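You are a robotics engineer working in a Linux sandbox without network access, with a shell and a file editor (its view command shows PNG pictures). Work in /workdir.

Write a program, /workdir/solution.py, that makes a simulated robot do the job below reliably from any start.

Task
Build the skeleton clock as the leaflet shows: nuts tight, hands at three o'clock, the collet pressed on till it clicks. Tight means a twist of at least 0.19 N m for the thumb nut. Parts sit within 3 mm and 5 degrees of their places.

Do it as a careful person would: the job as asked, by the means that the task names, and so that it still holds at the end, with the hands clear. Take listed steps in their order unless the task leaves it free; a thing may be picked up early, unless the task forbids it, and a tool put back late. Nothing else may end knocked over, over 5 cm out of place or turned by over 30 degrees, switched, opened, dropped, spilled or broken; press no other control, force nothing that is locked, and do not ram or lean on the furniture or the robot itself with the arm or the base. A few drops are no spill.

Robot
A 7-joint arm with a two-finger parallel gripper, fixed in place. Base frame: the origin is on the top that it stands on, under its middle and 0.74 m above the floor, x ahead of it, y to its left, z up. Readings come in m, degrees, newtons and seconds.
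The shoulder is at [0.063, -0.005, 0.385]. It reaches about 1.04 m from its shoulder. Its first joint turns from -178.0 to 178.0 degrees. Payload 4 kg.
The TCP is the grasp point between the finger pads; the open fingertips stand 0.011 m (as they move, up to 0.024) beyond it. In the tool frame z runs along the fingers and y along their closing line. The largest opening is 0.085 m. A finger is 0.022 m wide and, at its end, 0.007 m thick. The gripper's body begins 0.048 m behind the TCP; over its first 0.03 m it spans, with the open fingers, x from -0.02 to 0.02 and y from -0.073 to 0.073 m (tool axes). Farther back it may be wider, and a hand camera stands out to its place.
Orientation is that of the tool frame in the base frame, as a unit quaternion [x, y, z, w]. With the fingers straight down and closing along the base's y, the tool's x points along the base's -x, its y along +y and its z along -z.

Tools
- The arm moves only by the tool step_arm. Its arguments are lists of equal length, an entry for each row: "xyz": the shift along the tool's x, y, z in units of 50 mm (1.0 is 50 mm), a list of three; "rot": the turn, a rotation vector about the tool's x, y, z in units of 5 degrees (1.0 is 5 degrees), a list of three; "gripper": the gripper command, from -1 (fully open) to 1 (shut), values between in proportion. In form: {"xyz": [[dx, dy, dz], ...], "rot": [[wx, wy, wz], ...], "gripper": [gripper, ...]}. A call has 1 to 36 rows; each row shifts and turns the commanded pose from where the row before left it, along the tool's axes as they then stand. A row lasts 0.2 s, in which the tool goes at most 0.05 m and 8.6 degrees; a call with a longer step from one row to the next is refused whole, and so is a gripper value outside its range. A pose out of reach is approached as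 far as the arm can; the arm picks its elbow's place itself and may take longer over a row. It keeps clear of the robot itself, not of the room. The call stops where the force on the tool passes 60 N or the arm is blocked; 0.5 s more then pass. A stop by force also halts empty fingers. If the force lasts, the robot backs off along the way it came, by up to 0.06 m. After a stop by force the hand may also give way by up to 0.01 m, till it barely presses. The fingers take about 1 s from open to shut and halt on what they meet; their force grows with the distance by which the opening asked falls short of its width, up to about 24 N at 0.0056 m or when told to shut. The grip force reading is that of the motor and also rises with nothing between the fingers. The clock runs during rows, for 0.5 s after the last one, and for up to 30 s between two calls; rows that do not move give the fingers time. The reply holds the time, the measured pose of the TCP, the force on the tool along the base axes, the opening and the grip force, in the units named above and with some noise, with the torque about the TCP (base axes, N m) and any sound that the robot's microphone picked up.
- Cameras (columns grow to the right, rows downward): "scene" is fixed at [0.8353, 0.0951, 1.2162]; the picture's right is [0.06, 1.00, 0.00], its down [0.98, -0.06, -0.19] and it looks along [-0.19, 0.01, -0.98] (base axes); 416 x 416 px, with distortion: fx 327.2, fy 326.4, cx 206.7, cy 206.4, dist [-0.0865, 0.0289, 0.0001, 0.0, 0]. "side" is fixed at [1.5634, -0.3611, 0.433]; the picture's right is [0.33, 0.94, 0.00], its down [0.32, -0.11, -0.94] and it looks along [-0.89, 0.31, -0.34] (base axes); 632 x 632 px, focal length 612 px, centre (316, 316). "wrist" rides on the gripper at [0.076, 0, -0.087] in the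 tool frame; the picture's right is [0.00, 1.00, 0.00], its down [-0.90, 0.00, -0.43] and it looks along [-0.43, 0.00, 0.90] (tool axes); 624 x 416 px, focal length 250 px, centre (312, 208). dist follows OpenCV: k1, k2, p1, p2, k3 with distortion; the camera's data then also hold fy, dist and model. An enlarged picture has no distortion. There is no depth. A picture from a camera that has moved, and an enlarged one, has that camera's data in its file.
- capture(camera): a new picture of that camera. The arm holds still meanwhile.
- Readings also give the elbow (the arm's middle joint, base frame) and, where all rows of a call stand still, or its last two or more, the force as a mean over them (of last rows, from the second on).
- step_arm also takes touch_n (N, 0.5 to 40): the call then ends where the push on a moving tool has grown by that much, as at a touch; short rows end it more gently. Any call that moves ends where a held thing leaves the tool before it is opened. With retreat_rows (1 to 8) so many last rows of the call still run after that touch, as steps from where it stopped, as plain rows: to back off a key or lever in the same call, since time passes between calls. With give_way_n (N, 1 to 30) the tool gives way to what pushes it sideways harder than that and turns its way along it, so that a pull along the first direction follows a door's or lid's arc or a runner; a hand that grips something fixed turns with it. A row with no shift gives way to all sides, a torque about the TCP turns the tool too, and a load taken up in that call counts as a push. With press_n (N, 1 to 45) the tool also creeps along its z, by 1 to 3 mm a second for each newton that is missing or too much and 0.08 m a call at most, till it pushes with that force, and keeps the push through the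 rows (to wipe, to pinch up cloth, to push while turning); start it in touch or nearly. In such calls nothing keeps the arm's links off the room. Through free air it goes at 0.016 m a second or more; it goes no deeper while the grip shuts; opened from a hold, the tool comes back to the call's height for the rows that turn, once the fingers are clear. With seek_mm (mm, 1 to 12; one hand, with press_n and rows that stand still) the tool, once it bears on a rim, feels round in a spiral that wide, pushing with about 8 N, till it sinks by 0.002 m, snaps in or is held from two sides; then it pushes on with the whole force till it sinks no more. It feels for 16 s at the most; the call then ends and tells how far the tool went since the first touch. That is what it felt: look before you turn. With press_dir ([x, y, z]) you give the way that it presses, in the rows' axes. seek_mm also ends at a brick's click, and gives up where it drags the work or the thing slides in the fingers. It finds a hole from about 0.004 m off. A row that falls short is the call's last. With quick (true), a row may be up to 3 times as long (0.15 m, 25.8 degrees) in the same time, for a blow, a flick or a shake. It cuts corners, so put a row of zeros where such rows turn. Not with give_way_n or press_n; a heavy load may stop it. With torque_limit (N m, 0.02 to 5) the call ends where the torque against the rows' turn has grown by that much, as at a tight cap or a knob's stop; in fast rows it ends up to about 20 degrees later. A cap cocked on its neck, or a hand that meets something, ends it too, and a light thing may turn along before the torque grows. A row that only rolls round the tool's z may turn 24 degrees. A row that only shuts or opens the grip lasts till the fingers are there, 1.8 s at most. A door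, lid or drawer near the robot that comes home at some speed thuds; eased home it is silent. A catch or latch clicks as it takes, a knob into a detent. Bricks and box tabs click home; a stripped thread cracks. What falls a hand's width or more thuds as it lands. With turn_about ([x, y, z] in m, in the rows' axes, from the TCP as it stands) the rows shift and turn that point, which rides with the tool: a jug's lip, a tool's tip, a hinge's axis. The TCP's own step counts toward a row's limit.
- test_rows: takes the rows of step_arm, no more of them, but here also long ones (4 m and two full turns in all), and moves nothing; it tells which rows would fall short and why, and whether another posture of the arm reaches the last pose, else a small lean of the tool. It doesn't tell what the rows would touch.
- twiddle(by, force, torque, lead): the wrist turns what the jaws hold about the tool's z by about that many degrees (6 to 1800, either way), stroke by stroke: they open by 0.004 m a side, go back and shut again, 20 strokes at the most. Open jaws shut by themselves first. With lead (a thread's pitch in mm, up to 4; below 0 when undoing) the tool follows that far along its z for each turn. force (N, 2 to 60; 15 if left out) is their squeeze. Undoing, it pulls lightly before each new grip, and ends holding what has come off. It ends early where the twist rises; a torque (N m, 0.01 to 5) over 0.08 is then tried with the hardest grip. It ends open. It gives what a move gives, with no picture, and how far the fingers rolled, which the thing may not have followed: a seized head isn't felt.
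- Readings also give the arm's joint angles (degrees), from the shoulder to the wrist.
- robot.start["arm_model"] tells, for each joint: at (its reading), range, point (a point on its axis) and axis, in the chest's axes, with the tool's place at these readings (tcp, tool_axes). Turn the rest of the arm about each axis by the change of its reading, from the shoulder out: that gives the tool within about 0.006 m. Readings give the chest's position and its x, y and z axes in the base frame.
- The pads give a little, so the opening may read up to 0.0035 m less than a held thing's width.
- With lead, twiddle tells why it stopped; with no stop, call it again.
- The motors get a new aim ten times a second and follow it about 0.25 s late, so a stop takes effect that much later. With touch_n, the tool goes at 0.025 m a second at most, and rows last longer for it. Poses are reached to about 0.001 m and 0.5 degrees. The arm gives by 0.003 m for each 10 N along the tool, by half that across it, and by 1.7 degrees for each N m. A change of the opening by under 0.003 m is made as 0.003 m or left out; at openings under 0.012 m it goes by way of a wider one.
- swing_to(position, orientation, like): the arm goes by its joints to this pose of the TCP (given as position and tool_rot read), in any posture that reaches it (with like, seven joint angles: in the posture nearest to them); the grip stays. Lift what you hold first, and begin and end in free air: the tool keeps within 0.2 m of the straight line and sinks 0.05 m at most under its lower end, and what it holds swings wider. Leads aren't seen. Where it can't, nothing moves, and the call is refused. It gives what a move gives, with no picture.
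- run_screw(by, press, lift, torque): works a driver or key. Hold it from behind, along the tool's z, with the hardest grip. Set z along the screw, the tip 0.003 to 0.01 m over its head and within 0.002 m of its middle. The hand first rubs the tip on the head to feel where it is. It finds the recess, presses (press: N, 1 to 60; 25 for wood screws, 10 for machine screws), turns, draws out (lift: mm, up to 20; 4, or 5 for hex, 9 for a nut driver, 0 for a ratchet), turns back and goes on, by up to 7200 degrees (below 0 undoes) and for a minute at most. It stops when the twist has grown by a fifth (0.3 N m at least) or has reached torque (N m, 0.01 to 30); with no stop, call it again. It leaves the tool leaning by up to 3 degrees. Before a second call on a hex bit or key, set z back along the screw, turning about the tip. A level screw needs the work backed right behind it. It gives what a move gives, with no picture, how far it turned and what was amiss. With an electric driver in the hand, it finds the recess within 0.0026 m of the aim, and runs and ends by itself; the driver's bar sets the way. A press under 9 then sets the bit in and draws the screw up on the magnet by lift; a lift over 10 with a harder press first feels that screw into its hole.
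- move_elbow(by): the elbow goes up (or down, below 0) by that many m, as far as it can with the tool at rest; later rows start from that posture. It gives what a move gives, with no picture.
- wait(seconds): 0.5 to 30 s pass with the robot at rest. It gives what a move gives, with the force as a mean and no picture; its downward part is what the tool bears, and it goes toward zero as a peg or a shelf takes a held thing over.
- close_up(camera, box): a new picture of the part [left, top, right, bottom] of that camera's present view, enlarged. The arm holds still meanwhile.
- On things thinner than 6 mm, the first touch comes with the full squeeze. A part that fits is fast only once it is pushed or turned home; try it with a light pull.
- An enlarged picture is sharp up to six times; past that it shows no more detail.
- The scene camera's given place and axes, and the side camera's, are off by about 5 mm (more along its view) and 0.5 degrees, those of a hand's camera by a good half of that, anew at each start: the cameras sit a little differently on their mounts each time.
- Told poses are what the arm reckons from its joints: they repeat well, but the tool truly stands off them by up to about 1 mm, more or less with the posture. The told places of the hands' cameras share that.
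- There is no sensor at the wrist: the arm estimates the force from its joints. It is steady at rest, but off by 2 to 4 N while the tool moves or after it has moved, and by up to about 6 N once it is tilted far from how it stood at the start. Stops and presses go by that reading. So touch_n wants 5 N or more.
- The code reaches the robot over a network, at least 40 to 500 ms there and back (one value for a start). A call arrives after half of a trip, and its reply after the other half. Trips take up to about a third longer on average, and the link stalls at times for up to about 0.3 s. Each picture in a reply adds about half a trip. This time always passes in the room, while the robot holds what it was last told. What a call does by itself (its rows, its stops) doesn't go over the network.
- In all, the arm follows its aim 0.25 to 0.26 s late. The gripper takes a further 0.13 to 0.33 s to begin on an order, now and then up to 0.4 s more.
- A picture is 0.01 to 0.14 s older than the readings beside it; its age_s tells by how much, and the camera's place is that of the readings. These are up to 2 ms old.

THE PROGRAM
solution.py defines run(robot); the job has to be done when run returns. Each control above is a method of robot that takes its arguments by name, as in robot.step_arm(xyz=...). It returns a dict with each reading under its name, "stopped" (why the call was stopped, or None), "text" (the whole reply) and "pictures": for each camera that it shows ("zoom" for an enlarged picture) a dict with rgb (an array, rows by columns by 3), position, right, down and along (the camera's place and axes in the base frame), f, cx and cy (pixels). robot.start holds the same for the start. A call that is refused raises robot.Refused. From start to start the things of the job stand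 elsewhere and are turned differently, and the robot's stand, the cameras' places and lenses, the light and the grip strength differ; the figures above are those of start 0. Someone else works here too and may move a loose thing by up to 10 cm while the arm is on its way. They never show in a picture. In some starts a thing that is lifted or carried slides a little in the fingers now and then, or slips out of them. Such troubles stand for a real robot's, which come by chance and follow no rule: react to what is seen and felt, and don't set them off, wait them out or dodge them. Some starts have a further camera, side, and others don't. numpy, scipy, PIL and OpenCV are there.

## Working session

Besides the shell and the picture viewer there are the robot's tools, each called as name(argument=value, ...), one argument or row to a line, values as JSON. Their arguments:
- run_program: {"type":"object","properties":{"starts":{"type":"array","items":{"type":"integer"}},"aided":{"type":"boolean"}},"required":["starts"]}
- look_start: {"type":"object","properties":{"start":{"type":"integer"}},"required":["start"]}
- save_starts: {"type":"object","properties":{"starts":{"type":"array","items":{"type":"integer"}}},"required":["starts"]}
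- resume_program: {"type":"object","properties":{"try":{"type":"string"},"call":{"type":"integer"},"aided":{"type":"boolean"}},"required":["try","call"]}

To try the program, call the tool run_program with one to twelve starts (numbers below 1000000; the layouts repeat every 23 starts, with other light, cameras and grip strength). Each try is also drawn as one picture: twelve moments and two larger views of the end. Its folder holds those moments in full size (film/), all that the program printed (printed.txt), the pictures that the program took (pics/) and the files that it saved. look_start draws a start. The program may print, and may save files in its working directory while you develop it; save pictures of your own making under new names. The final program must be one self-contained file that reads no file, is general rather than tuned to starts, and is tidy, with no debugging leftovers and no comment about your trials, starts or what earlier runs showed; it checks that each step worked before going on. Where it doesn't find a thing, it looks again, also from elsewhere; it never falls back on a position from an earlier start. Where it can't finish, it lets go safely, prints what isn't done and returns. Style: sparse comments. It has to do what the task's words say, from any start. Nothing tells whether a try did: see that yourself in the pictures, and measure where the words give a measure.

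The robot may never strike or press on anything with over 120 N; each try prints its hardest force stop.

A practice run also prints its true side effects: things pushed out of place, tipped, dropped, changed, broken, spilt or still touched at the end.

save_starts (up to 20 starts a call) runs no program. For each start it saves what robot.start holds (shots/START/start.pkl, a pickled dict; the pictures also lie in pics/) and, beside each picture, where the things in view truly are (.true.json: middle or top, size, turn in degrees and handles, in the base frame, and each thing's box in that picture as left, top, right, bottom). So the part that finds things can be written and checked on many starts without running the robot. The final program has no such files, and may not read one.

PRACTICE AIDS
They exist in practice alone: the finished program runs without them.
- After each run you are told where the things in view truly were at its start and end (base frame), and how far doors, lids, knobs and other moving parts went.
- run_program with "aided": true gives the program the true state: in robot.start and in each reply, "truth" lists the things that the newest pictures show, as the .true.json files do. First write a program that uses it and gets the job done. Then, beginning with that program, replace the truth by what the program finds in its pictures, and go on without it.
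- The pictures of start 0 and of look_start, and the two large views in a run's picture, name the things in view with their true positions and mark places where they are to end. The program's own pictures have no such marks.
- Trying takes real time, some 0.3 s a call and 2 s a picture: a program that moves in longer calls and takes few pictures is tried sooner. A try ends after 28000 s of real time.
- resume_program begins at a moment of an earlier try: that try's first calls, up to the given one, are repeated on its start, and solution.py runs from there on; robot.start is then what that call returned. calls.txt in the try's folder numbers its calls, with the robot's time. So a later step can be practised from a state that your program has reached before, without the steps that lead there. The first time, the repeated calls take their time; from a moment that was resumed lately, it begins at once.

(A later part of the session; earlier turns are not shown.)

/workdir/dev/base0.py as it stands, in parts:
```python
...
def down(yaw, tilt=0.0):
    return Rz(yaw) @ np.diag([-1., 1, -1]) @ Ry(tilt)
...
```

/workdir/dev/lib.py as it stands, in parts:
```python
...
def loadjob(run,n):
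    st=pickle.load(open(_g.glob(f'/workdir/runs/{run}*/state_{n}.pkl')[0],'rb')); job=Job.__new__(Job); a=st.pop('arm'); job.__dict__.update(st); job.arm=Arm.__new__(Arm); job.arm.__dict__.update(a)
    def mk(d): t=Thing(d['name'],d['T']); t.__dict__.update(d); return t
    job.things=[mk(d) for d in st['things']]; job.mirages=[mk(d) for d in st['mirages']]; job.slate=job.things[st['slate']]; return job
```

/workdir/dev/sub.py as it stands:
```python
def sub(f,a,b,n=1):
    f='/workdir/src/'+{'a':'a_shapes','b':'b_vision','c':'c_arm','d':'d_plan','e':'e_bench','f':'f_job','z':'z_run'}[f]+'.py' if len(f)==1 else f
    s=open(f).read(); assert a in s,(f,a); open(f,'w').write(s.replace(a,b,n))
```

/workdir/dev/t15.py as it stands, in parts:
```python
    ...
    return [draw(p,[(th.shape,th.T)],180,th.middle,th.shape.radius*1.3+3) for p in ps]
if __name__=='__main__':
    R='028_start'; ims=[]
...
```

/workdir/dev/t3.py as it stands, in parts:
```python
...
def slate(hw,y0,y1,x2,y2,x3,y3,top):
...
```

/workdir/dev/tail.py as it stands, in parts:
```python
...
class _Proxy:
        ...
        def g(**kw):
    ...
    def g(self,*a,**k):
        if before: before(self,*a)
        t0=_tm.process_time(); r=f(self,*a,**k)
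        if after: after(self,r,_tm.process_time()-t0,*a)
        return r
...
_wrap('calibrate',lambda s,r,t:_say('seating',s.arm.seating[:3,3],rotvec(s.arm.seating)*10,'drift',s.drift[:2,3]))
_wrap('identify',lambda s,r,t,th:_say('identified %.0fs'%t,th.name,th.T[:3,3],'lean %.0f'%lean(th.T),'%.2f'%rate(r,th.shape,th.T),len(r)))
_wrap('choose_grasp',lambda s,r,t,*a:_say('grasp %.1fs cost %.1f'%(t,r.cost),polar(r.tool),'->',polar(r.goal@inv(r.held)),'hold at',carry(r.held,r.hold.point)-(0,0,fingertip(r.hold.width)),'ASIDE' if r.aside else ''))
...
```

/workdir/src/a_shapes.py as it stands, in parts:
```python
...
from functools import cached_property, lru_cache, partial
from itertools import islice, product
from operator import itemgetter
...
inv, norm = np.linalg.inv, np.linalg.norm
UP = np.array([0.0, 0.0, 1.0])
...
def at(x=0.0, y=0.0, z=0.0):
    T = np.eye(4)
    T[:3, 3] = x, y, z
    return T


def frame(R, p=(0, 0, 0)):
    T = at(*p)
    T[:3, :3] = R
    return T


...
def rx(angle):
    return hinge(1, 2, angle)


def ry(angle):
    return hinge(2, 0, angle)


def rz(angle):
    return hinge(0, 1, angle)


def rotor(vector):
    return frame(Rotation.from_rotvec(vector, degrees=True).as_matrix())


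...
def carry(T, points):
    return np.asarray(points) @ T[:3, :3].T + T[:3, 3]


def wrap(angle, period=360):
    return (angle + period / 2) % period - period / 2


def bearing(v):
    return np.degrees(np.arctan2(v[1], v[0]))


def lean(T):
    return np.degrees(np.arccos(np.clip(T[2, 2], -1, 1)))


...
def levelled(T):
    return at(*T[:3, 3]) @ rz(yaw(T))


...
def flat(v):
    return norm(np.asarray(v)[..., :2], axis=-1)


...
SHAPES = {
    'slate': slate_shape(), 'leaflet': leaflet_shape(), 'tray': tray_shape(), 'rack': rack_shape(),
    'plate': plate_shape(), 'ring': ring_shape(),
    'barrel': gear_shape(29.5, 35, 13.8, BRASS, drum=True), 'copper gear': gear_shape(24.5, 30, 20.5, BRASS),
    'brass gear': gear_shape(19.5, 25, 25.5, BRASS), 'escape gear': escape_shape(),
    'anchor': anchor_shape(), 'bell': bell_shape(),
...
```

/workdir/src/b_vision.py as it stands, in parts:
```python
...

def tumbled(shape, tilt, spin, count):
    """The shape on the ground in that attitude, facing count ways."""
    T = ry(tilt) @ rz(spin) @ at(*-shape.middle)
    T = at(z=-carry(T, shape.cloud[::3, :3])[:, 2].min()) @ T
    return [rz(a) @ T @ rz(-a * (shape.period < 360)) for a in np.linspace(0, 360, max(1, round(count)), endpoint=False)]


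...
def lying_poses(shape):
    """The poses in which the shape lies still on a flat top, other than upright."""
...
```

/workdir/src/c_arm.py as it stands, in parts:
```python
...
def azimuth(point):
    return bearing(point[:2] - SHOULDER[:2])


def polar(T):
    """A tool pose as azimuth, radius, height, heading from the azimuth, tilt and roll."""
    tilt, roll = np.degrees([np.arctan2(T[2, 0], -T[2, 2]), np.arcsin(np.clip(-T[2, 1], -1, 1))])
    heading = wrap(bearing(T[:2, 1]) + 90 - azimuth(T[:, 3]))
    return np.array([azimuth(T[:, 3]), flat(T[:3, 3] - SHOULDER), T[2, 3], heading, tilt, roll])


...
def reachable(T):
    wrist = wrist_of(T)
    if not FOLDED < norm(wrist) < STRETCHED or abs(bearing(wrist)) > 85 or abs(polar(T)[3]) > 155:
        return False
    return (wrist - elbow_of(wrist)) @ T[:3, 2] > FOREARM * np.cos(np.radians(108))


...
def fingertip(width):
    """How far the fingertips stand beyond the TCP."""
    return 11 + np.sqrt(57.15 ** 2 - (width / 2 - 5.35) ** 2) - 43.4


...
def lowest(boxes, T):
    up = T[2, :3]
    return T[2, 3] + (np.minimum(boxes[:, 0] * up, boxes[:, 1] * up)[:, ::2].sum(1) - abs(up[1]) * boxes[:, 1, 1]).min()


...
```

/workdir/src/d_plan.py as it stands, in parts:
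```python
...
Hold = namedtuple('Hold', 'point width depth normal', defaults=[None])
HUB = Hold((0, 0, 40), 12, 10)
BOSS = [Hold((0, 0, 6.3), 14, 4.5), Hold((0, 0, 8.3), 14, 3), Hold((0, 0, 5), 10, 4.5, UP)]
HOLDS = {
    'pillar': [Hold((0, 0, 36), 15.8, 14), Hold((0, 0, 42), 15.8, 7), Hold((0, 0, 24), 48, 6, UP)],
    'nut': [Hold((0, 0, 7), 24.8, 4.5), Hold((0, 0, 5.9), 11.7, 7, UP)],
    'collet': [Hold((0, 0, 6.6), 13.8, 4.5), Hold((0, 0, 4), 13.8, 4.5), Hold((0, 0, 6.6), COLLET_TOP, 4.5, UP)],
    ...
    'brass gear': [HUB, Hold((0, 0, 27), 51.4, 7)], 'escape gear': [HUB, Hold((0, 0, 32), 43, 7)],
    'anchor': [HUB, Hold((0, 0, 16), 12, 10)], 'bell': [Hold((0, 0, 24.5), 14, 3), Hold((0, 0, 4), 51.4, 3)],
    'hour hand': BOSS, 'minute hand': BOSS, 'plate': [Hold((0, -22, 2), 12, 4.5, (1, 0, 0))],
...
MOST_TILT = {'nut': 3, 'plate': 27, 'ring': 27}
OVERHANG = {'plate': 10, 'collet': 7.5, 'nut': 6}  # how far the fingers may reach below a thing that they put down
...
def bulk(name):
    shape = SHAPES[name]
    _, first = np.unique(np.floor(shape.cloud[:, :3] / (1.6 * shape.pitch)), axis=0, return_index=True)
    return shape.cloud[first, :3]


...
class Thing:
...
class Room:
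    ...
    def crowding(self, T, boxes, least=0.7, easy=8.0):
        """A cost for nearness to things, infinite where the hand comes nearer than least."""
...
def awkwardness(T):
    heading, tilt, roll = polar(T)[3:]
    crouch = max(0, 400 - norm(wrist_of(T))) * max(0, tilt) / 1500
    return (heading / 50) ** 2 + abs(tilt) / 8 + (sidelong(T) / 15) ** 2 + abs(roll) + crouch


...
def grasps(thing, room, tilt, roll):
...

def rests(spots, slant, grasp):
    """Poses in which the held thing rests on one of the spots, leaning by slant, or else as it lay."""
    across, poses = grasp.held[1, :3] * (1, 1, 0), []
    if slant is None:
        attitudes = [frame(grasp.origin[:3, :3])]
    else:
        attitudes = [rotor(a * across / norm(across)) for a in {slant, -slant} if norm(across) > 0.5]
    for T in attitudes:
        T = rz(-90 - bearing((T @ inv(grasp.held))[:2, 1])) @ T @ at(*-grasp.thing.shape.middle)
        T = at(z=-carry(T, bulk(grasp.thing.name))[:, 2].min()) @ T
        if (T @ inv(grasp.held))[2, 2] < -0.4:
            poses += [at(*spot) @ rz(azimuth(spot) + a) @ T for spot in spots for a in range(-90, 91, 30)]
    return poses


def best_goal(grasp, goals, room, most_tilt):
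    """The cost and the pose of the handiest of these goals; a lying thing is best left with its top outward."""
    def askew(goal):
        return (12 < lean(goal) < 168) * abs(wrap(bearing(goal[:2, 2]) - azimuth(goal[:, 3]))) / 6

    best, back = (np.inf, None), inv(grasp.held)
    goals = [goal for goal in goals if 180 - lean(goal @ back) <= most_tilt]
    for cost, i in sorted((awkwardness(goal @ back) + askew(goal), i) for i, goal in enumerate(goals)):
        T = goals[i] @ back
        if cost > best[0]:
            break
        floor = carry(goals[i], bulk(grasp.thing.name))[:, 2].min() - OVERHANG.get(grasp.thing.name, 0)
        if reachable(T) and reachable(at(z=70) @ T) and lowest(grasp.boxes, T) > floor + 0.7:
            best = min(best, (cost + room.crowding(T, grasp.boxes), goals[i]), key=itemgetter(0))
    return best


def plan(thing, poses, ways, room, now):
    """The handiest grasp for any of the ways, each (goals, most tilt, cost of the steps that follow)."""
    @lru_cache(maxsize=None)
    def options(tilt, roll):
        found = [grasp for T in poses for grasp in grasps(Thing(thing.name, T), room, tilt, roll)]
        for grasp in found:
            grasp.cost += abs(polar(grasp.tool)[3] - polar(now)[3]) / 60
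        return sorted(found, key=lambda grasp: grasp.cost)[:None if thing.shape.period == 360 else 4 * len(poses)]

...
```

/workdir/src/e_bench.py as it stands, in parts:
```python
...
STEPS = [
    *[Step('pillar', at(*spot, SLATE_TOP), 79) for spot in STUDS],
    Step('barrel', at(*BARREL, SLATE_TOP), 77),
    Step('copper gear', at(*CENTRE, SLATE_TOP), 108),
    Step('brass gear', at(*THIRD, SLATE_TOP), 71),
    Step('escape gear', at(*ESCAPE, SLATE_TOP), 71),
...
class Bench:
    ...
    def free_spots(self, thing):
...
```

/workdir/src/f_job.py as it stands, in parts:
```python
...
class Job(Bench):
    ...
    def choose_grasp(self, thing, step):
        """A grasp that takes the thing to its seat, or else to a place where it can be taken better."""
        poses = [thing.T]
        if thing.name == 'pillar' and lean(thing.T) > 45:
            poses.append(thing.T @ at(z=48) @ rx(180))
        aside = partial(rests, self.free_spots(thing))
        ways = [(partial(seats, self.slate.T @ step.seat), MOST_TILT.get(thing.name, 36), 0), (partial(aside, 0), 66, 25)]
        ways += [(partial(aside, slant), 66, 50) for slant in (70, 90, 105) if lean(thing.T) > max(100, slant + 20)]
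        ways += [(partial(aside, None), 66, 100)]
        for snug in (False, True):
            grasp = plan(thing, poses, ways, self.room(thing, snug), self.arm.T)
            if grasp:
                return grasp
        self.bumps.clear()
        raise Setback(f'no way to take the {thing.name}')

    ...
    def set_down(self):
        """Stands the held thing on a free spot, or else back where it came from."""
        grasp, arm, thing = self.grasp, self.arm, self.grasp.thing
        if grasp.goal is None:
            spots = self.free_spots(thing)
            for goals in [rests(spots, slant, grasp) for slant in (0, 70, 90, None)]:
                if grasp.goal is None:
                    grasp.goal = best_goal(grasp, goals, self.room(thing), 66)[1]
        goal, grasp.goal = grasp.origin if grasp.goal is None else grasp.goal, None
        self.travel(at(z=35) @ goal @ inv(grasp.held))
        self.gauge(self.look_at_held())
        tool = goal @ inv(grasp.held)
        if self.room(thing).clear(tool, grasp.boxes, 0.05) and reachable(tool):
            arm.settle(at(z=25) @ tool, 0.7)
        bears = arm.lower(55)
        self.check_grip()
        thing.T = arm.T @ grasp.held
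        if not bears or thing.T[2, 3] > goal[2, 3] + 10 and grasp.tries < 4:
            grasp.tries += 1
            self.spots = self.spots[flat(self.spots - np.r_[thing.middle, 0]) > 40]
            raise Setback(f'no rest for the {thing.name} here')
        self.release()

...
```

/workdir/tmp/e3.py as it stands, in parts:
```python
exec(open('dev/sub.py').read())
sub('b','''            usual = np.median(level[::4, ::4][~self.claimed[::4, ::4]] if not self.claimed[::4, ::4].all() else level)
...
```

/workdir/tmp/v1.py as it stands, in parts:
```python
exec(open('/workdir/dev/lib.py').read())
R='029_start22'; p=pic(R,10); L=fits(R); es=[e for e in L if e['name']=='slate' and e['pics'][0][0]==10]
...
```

```bash
cd /workdir && cp -r src src_029 && cat > tmp/e4.py <<'EOF'
exec(open('dev/sub.py').read())
s=open('src/d_plan.py').read()
i=s.index('def rests(spots')
s=s[:i]+'''def rests(spots, slant, grasp):
    """Poses in which the held thing rests on one of the spots, leaning by slant, or else as it lay."""
    across = grasp.held[1, :3] * (1, 1, 0)
    if slant is None or norm(across) > 0.5:
        T = frame(grasp.origin[:3, :3]) if slant is None else rotor(slant * across / norm(across))
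        T = grounded(grasp.thing.shape, rz(-90 - bearing((T @ inv(grasp.held))[:2, 1])) @ T)
        for spot, heading in product(spots, range(-90, 91, 30)):
            yield at(*spot) @ rz(azimuth(spot) + heading) @ T


@lru_cache(maxsize=None)
def rolled(shape, down):
    """The turn that a thing makes when it is let go with that side down."""
    points = shape.cloud[:, :3]
    corners, now = points[ConvexHull(points).vertices] - points.mean(0), np.array(down) / norm(down)
    for _ in range(60):
        lever = np.cross(corners[(corners @ now).argmax()], now)
        now = carry(rotor(2 * lever / (norm(lever) + 1e-9)), now)
    return frame(Rotation.align_vectors([down], [now])[0].as_matrix())


def settled(shape, T):
    """Where a thing that is let go at T comes to rest, allowing for a little more lean."""
    if lean(T) < 3:
        return T
    middle, floor = carry(T, shape.middle), carry(T, shape.cloud[::3, :3])[:, 2].min()
    T = rotor(10 * np.cross(UP, T[:3, 2]) / flat(T[:3, 2] + 1e-9)) @ T
    return at(*middle[:2], floor) @ grounded(shape, T @ rolled(shape, tuple(np.round(-T[2, :3], 2))))


def best_goal(grasp, way, room, bound=np.inf):
    """The cost and the pose of the way's handiest goal, if that costs less than bound."""
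    def possible(goal):
        floor = carry(goal, bulk(grasp.thing.name))[:, 2].min() - OVERHANG.get(grasp.thing.name, 0)
        return 180 - lean(goal @ back) <= way.most_tilt and lowest(grasp.boxes, goal @ back) > floor + 0.7

    best, back = (bound, None), inv(grasp.held)
    goals = [(awkwardness(goal @ back), goal) for goal in takewhile(possible, way.goals(grasp))]
    for cost, goal in sorted(goals, key=itemgetter(0)):
        if cost < best[0] and reachable(goal @ back) and reachable(at(z=70) @ goal @ back):
            cost += room.crowding(goal @ back, grasp.boxes)
            if cost < best[0]:
                best = min(best, (cost + way.sequel(goal), goal), key=itemgetter(0))
    return best


def plan(thing, ways, room, heading=0, rolls=(0, -5, 5, -9, 9, -22, 22, -29, 29)):
    """The handiest grasp for any of the ways, for a hand that has that heading now."""
    @lru_cache(maxsize=None)
    def options(tilt, roll):
        found = [grasp for T in poses for grasp in grasps(Thing(thing.name, T), room, tilt, roll)]
        for grasp in found:
            grasp.cost += abs(polar(grasp.tool)[3] - heading) / 60
        return sorted(found, key=lambda grasp: grasp.cost)[:None if thing.shape.period == 360 else 4 * len(poses)]

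    poses = [thing.T] + [thing.T @ at(z=48) @ rx(180)] * bool(thing.name == 'pillar' and lean(thing.T) > 45)
    slants = product(range(-50, 66, 5), rolls)
    slants = sorted((abs(tilt) / (4 if lean(thing.T) < 12 else 8) + abs(roll), tilt, roll) for tilt, roll in slants)
    least, best = np.inf, None
    for way, (bound, tilt, roll) in product(ways, slants):
        for grasp in options(tilt, roll) if way.detour + bound < least else ():
            cost, goal = best_goal(grasp, way, room, least - way.detour - grasp.cost)
            if goal is not None:
                least, best, grasp.goal, grasp.aside = way.detour + grasp.cost + cost, grasp, goal, way.detour > 0
    if best:
        thing.T, best.thing, best.cost = best.origin, thing, least
    return best


def ways_for(thing, seat, spots, room):
    """To the seat; else to a spot where it stands up; else to one from which it can be stood up next."""
    def stands(goal):
        return 0 if lean(settled(thing.shape, goal)) < 12 else np.inf

    def rightable(goal):
        T = settled(thing.shape, goal)
        sides = np.r_[T[:3, 2], T[2, :2] * (thing.shape.period == 360)]
        key = tuple(np.round(np.r_[carry(T, thing.shape.middle) / 10, 3 * sides]))
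        if key not in known:
            known[key] = plan(Thing(thing.name, T), ways[:4], room, rolls=[0])
        return 0 if known[key] else 50 + lean(T) / 2

    known, aside = {}, partial(partial, rests, spots)
    ways = [Way(partial(seats, seat), MOST_TILT.get(thing.name, 36), 0), Way(aside(0), detour=25)]
    ways += [Way(aside(slant), detour=35 + abs(slant) / 4, sequel=stands) for slant in (40, -40, 22, -22)]
    ways += [Way(aside(side * slant), detour=60 + slant / 4, sequel=rightable)
             for slant in (55, 72, 90, 105) for side in (1, -1) if lean(thing.T) > slant + 20]
    return ways + [Way(aside(None), detour=95, sequel=rightable)]
'''
s=s.replace("ways[:4]","ways[:6]")
open('src/d_plan.py','w').write(s)
sub('d','''HUB = Hold((0, 0, 40), 12, 10)
''','''# A way to be rid of a held thing: its goals for a grasp, and the costs of the steps that follow, at least and by goal.
Way = namedtuple('Way', 'goals most_tilt detour sequel', defaults=[78, 0, lambda goal: 0])
HUB = Hold((0, 0, 40), 12, 10)
''')
sub('d',"'anchor': [HUB, Hold((0, 0, 16), 12, 10)],","'anchor': [HUB, Hold((0, 0, 44), 12, 4.5), Hold((0, 0, 16), 12, 10)],\n   ")
sub('a','from itertools import islice, product','from itertools import islice, product, takewhile')
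sub('b','''def tumbled(shape, tilt, spin, count):
    """The shape on the ground in that attitude, facing count ways."""
    T = ry(tilt) @ rz(spin) @ at(*-shape.middle)
    T = at(z=-carry(T, shape.cloud[::3, :3])[:, 2].min()) @ T
''','''def grounded(shape, T):
    """The shape on the ground in the attitude of T, with its middle over the origin."""
    T = frame(T[:3, :3]) @ at(*-shape.middle)
    return at(z=-carry(T, shape.cloud[:, :3])[:, 2].min()) @ T


def tumbled(shape, tilt, spin, count):
    """The shape on the ground in that attitude, facing count ways."""
    T = grounded(shape, ry(tilt) @ rz(spin))
''')
s=open('src/f_job.py').read()
i=s.index("        poses = [thing.T]\n        if thing.name == 'pillar'"); j=s.index("            if grasp:\n                return grasp")
s=s[:i]+'''        for snug in (False, True):
            room = self.room(thing, snug)
            ways = ways_for(thing, self.slate.T @ step.seat, self.free_spots(thing), room)
            grasp = plan(thing, ways, room, polar(self.arm.T)[3])
'''+s[j:]
open('src/f_job.py','w').write(s)
sub('f','''            spots = self.free_spots(thing)
            for goals in [rests(spots, slant, grasp) for slant in (0, 70, 90, None)]:
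                if grasp.goal is None:
                    grasp.goal = best_goal(grasp, goals, self.room(thing), 66)[1]
''','''            spots = self.free_spots(thing)
            for slant in (0, 22, -22, 55, -55, 90, -90, None):
                if grasp.goal is None:
                    grasp.goal = best_goal(grasp, Way(partial(rests, spots, slant)), self.room(thing))[1]
''')
EOF
python3 tmp/e4.py; cat > dev/t18.py <<'EOF'
# can every resting attitude be brought to its seat?   t18.py name[:lean,lean] ...
exec(open('/workdir/dev/lib.py').read())
st=lambda n:next(s for s in STEPS if s.name==n)
def attitudes(shape):
    out=[]
    for T in lying_poses(shape):
        d=T[2,:3]
        key=(flat(d),d[2]) if shape.period<360 else (abs(d[0]),d[1],d[2])
        if all(norm(np.subtract(key,k))>0.1 for k,_ in out): out.append((key,T))
    return [T for _,T in out]
def settle(shape,T):
    if lean(T)<3: return T
    m=carry(T,shape.middle); R=T@rolled(shape,tuple(np.round(-T[2,:3],3)))
    if lean(R)<6: R=levelled(R)
    return at(*m[:2],carry(T,shape.cloud[:,:3])[:,2].min())@grounded(shape,R)
def chain(job,name,T):
    th=Thing(name,T,0.3); job.things=[t for t in job.things if t.name!=name]+[th]; s=''
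    for k in range(4):
        try: g=job.choose_grasp(th,st(name))
        except Setback: return s+'NOWAY'
        if not g.aside: return s+'seat%d>%d'%(polar(g.tool)[4],polar(g.goal@inv(g.held))[4])
        s+='%.0f/%d>%d '%(g.cost,polar(g.tool)[4],polar(g.goal@inv(g.held))[4]); th.T=settle(th.shape,g.goal); s+='(%d~%d) '%(lean(g.goal),lean(th.T))
    return s+'STUCK'
if __name__=='__main__':
  for arg in sys.argv[1:]:
    name,_,ls=arg.partition(':'); sh=SHAPES[name]
    for A in attitudes(sh):
        if ls and not any(abs(lean(A)-float(l))<5 for l in ls.split(',')): continue
        if not ls and norm(settle(sh,A)[2,:3]-A[2,:3])>0.2 and sh.period==360: continue
        for a in (10,130,250):
            job=loadjob('029_start16',237); t=time.time(); job.things=[t for t in job.things if t.name in('tray','slate','leaflet','pillar')]
            r=chain(job,name,at(*((690,190,9) if name not in('nut','collet','bell') else (360,-300,9)))@rz(a)@A)
            print(name,'lean %.0f'%lean(A),-A[2,:3].round(1),a,r,'%.0fs'%(time.time()-t),flush=True)
EOF
(timeout 280 python3 dev/t18.py anchor:90 > tmp/a.txt 2>&1 &  timeout 280 python3 dev/t18.py nut:180,90 collet bell:134 "copper gear:137" > tmp/b.txt 2>&1; wait); cat tmp/a.txt tmp/b.txt | cut -c1-150
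```

```text
anchor lean 90 [ 0.5  0.9 -0. ] 10 94/5>39 (55~89) 49/-20>69 (0~0) seat0>0 12s
anchor lean 90 [ 0.5  0.9 -0. ] 130 70/-20>70 (0~0) seat0>0 8s
anchor lean 90 [ 0.5  0.9 -0. ] 250 68/-20>70 (0~0) seat0>0 7s
anchor lean 90 [ 0. -1. -0.] 10 86/-5>29 (55~61) seat-35>26 14s
anchor lean 90 [ 0. -1. -0.] 130 46/29>-60 (0~0) seat-5>-5 9s
anchor lean 90 [ 0. -1. -0.] 250 seat55>-35 7s
anchor lean 90 [ 1. -0. -0.] 10 88/-4>29 (55~69) 42/-14>54 (0~0) seat0>0 14s
anchor lean 90 [ 1. -0. -0.] 130 44/35>-54 (0~0) seat0>0 10s
anchor lean 90 [ 1. -0. -0.] 250 seat55>-34 7s
nut lean 180 [ 0. -0.  1.] 10 242/0>0 (180~179) 238/0>0 (179~179) 239/0>0 (179~178) 239/0>0 (178~178) STUCK 128s
nut lean 180 [ 0. -0.  1.] 130 242/0>0 (180~179) 238/0>0 (179~179) 238/0>0 (179~178) 238/0>0 (178~178) STUCK 133s
```

```bash
cd /workdir && cat > tmp/c8.py <<'EOF'
exec(open('/workdir/dev/t18.py').read().split("if __name__")[0])
job=loadjob('029_start16',237); job.things=[t for t in job.things if t.name in('tray','slate','leaflet','pillar')]
for name,T in (('nut',at(360,-300,9)@grounded(SHAPES['nut'],rx(180))),('collet',at(360,-300,9)@grounded(SHAPES['collet'],rx(180))),('hour hand',at(360,-300,9)@grounded(SHAPES['hour hand'],rx(165)))):
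    th=Thing(name,T,0.3); room=job.room(); spots=job.free_spots(th)
    print(name,'spots',[tuple(polar(at(*s))[:3].round().astype(int).tolist()) for s in spots])
    for tilt in range(-50,66,10):
        gs=list(grasps(th,room,tilt,0)); r=[]
        for sl in (55,72,90,97,105):
            if any(best_goal(g,Way(partial(rests,spots,s*sl)),room)[1] is not None for g in gs[::2] for s in(1,-1)): r.append(sl)
        print('  ',tilt,len(gs),gs and (carry(gs[0].held,gs[0].hold.point)-(0,0,fingertip(gs[0].hold.width))).round(1),r)
    print([ (sl,round(lean(settled(th.shape,grounded(th.shape,ry(sl)))))) for sl in (22,40,55,72,90,97,105)])
EOF
python3 tmp/c8.py
```

```text
nut spots [(-66, 481, 0), (-69, 421, 0), (-63, 561, 0), (-78, 342, 0), (-76, 542, 0), (-14, 617, 0), (16, 435, 0)]
   -50 0 [] []
   -40 0 [] []
   -30 0 [] []
   -20 21 [ 7. -0. -2.] [105]
   -10 21 [ 7.  0. -2.] []
   0 21 [-0.  0. -3.] []
   10 21 [-7.  0. -2.] []
   20 21 [-7.  0. -2.] []
   30 0 [] []
   40 0 [] []
   50 0 [] []
   60 0 [] []
[(22, 1), (40, 2), (55, 1), (72, 90), (90, 92), (97, 91), (105, 179)]
collet spots [(-66, 461, 0), (-70, 401, 0), (-63, 541, 0), (-80, 322, 0), (-77, 522, 0), (-18, 597, 0), (16, 435, 0)]
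   -50 0 [] []
   -40 42 [ 7. -0. -2.] [97, 105]
   -30 42 [ 6.  0. -3.] [105]
   -20 42 [ 6.  0. -3.] [105]
   -10 42 [-0.  0. -3.] []
   0 42 [-0.  -0.  -4.5] []
   10 42 [-0.  0. -3.] []
   20 42 [-6.  0. -3.] []
   30 42 [-6. -0. -3.] [105]
   40 36 [-7.  0. -2.] [97, 105]
   50 36 [-7. -0. -2.] [90, 97, 105]
   60 22 [-7. -0. -2.] [72, 90, 97, 105]
[(22, 0), (40, 0), (55, 89), (72, 91), (90, 89), (97, 92), (105, 92)]
hour hand spots [(-69, 441, 0), (-65, 521, 0), (-76, 382, 0), (-77, 502, 0), (-14, 617, 0), (33, 615, 0), (16, 435, 0)]
   -50 0 [] []
   -40 0 [] []
   -30 2 [ 7.  0. -2.] []
   -20 2 [ 7.  0. -2.] []
   -10 2 [ 6. -0. -3.] []
   0 4 [ 0. -0. -3.] []
   10 2 [-6.  0. -3.] []
   20 2 [-7.  0. -2.] []
   30 2 [-7.  0. -2.] []
   40 0 [] []
   50 0 [] []
   60 0 [] []
[(22, 1), (40, 22), (55, 70), (72, 89), (90, 89), (97, 91), (105, 104)]
```

```bash
cd /workdir && cat > tmp/e5.py <<'EOF'
exec(open('dev/sub.py').read())
sub('d',"'nut': [Hold((0, 0, 7), 24.8, 4.5), ","'nut': [Hold((0, 0, 7), 24.8, 4.5), Hold((0, 0, 4.5), 24.8, 4.5), ")
sub('d',"Hold((0, 0, 8.3), 14, 3), Hold((0, 0, 5), 10, 4.5, UP)]","Hold((0, 0, 8.3), 14, 3), Hold((0, 0, 3), 14, 3), Hold((0, 0, 5), 10, 4.5, UP)]")
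sub('d',"rotor(10 * np.cross(UP","rotor(6 * np.cross(UP")
sub('d',"for slant in (55, 72, 90, 105) for side","for slant in (55, 72, 90, 100) for side")
sub('d',"        return 0 if known[key] else 50 + lean(T) / 2\n","        return abs(lean(T) - lean(goal)) / 2 + (0 if known[key] else 50 + lean(T) / 2)\n")
EOF
python3 tmp/e5.py; (timeout 540 python3 dev/t18.py "hour hand" bell:134 "minute hand:90" > tmp/a.txt 2>&1 &  timeout 540 python3 dev/t18.py nut:180,90 collet "copper gear:137" "escape gear:139" anchor:122,140 barrel:135 > tmp/b.txt 2>&1; wait); cat tmp/a.txt tmp/b.txt | cut -c1-150
```

```text
hour hand lean 165 [-0.   0.3  1. ] 10 234/0>0 (164~166) 232/0>0 (166~164) 231/0>0 (164~166) 232/0>0 (166~164) STUCK 143s
hour hand lean 165 [-0.   0.3  1. ] 130 139/40>-52 (72~0) seat0>0 111s
hour hand lean 165 [-0.   0.3  1. ] 250 140/40>-52 (72~0) seat0>0 139s
hour hand lean 90 [-1.  0. -0.] 10 64/5>55 (39~0) seat0>0 5s
hour hand lean 90 [-1.  0. -0.] 130 63/20>-48 (21~0) seat0>0 5s
hour hand lean 90 [-1.  0. -0.] 250 65/20>-47 (21~0) seat0>0 5s
bell lean 134 [ 0.7 -0.   0.7] 10 69/-45>49 (39~0) seat0>0 4s
bell lean 134 [ 0.7 -0.   0.7] 130 100/0>0 (134~134) 64/45>-49 (40~0) seat0>0 44s
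bell lean 134 [ 0.7 -0.   0.7] 250 69/-40>54 (39~0) seat0>0 4s
minute hand lean 90 [ 1.   0.1 -0. ] 10 79/-10>57 (21~0) seat0>0 8s
minute hand lean 90 [ 1.   0.1 -0. ] 130 64/20>-47 (21~0) seat0>0 9s
minute hand lean 90 [ 1.   0.1 -0. ] 250 65/20>-47 (21~0) seat0>0 11s
nut lean 180 [ 0. -0.  1.] 10 108/-45>45 (90~89) 51/-25>42 (21~0) seat0>0 66s
nut lean 180 [ 0. -0.  1.] 130 108/-45>45 (90~89) 51/-25>42 (21~0) seat0>0 67s
nut lean 180 [ 0. -0.  1.] 250 108/-45>45 (90~89) 51/-25>42 (21~0) seat0>0 72s
nut lean 90 [ 1. -0. -0.] 10 46/-29>60 (0~0) seat0>0 6s
nut lean 90 [ 1. -0. -0.] 130 53/20>-48 (21~0) seat0>0 5s
nut lean 90 [ 1. -0. -0.] 250 45/-29>60 (0~0) seat0>0 6s
collet lean 90 [ 1. -0. -0.] 10 seat55>-34 6s
collet lean 90 [ 1. -0. -0.] 130 56/0>-50 (39~0) seat0>0 5s
collet lean 90 [ 1. -0. -0.] 250 seat55>-34 6s
collet lean 171 [ 0.2 -0.   1. ] 10 105/-45>39 (90~90) 54/-5>45 (39~0) seat0>0 41s
collet lean 171 [ 0.2 -0.   1. ] 130 110/25>-45 (100~88) 53/0>-48 (40~0) seat0>0 66s
collet lean 171 [ 0.2 -0.   1. ] 250 106/-45>41 (90~90) 54/-5>45 (40~0) seat0>0 60s
collet lean 43 [ 0.7 -0.  -0.7] 10 seat-10>33 3s
collet lean 43 [ 0.7 -0.  -0.7] 130 seat10>-33 1s
collet lean 43 [ 0.7 -0.  -0.7] 250 seat-10>33 4s
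copper gear lean 137 [ 0.7 -0.   0.7] 10 110/-10>55 (72~39) seat-29>9 87s
```

```bash
cd /workdir && cat > tmp/e6.py <<'EOF'
exec(open('dev/sub.py').read())
sub('d',"        return abs(lean(T) - lean(goal)) / 2 + (0 if known[key] else 50 + lean(T) / 2)\n",
"""        askew = abs(wrap(bearing(T[:2, 2]) - azimuth(T[:, 3]))) / 4 + abs(polar(T)[1] - 450) / 10
        return abs(lean(T) - lean(goal)) / 2 + (0 if known[key] else 50 + lean(T) / 2 + askew)
""")
EOF
python3 tmp/e6.py; cat > tmp/c8.py <<'EOF'
exec(open('/workdir/dev/t18.py').read().split("if __name__")[0])
job=loadjob('029_start16',237); job.things=[t for t in job.things if t.name in('tray','slate','leaflet','pillar')]
import cProfile,pstats
pr=cProfile.Profile(); pr.enable(); print(chain(job,'nut',at(360,-300,9)@grounded(SHAPES['nut'],rx(180)))); pr.disable()
pstats.Stats(pr).sort_stats('cumtime').print_stats(22)
EOF
python3 tmp/c8.py | cut -c1-130 | grep -v "^$" | head -30
```

```text
108/-45>45 (90~89) 51/-25>42 (21~0) seat0>0
         29405437 function calls (29397873 primitive calls) in 80.983 seconds
   Ordered by: cumulative time
   List reduced from 224 to 22 due to restriction <22>
   ncalls  tottime  percall  cumtime  percall filename:lineno(function)
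        1    0.000    0.000   80.982   80.982 <string>:16(chain)
        3    0.001    0.000   80.967   26.989 /workdir/src/f_job.py:30(choose_grasp)
     21/3    0.065    0.003   80.798   26.933 /workdir/src/d_plan.py:252(plan)
      867    0.028    0.000   72.285    0.083 /workdir/src/d_plan.py:254(options)
     6291    0.294    0.000   71.991    0.011 /workdir/src/d_plan.py:187(grasps)
10700/3154    0.211    0.000   67.855    0.022 /workdir/src/d_plan.py:236(best_goal)
      646    0.021    0.000   64.504    0.100 /workdir/src/d_plan.py:280(rightable)
    16439    1.302    0.000   55.523    0.003 /workdir/src/d_plan.py:161(pinches)
    41669    1.139    0.000   30.585    0.001 /workdir/src/d_plan.py:141(__init__)
    47677    7.125    0.000   15.807    0.000 /workdir/src/d_plan.py:129(squared)
    23072    2.304    0.000   15.209    0.001 /workdir/src/d_plan.py:77(crowding)
    82314    1.308    0.000   13.288    0.000 /workdir/src/c_arm.py:62(reachable)
     5760    0.022    0.000    8.913    0.002 {built-in method builtins.all}
    21700    0.031    0.000    8.886    0.000 /workdir/src/d_plan.py:196(<genexpr>)
    16275    0.046    0.000    8.855    0.001 /workdir/src/d_plan.py:93(clear)
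    55391    3.483    0.000    8.701    0.000 /workdir/src/c_arm.py:111(gaps)
    41669    2.484    0.000    7.622    0.000 /workdir/src/a_shapes.py:55(rotvec)
   115020    1.987    0.000    6.526    0.000 /workdir/src/c_arm.py:32(polar)
    85228    1.755    0.000    6.333    0.000 /workdir/src/c_arm.py:55(elbow_of)
   903355    6.012    0.000    6.012    0.000 {method 'reduce' of 'numpy.ufunc' objects}
```

```bash
cd /workdir; ls; wc -l src/*; cat dev/build.sh; ls runs | tail -20
```

```text
dev
pics
runs
shots
solution.py
src
src_028
src_029
start0
tmp
  368 src/a_shapes.py
  489 src/b_vision.py
  238 src/c_arm.py
  294 src/d_plan.py
  388 src/e_bench.py
  302 src/f_job.py
    8 src/z_run.py
 2087 total
#!/bin/sh
# build.sh '{"state":...}'  -> development build;  build.sh final -> plain build
cd /workdir; cat src/[a-z]_*.py > solution.py
if [ "$1" != final ]; then cat dev/tail.py >> solution.py; echo "${1:-{\}}" > dev/opt.json; fi
python3 -c "import ast;ast.parse(open('solution.py').read())"; wc -l solution.py
027_start38
027_start41
027_start57
027_start58
028_start26
028_start28
028_start30
028_start37
028_start44
028_start56
028_start59
028_start70
029_start16
029_start19
029_start20
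029_start22
029_start27
029_start6
029_start8
029_start9
```

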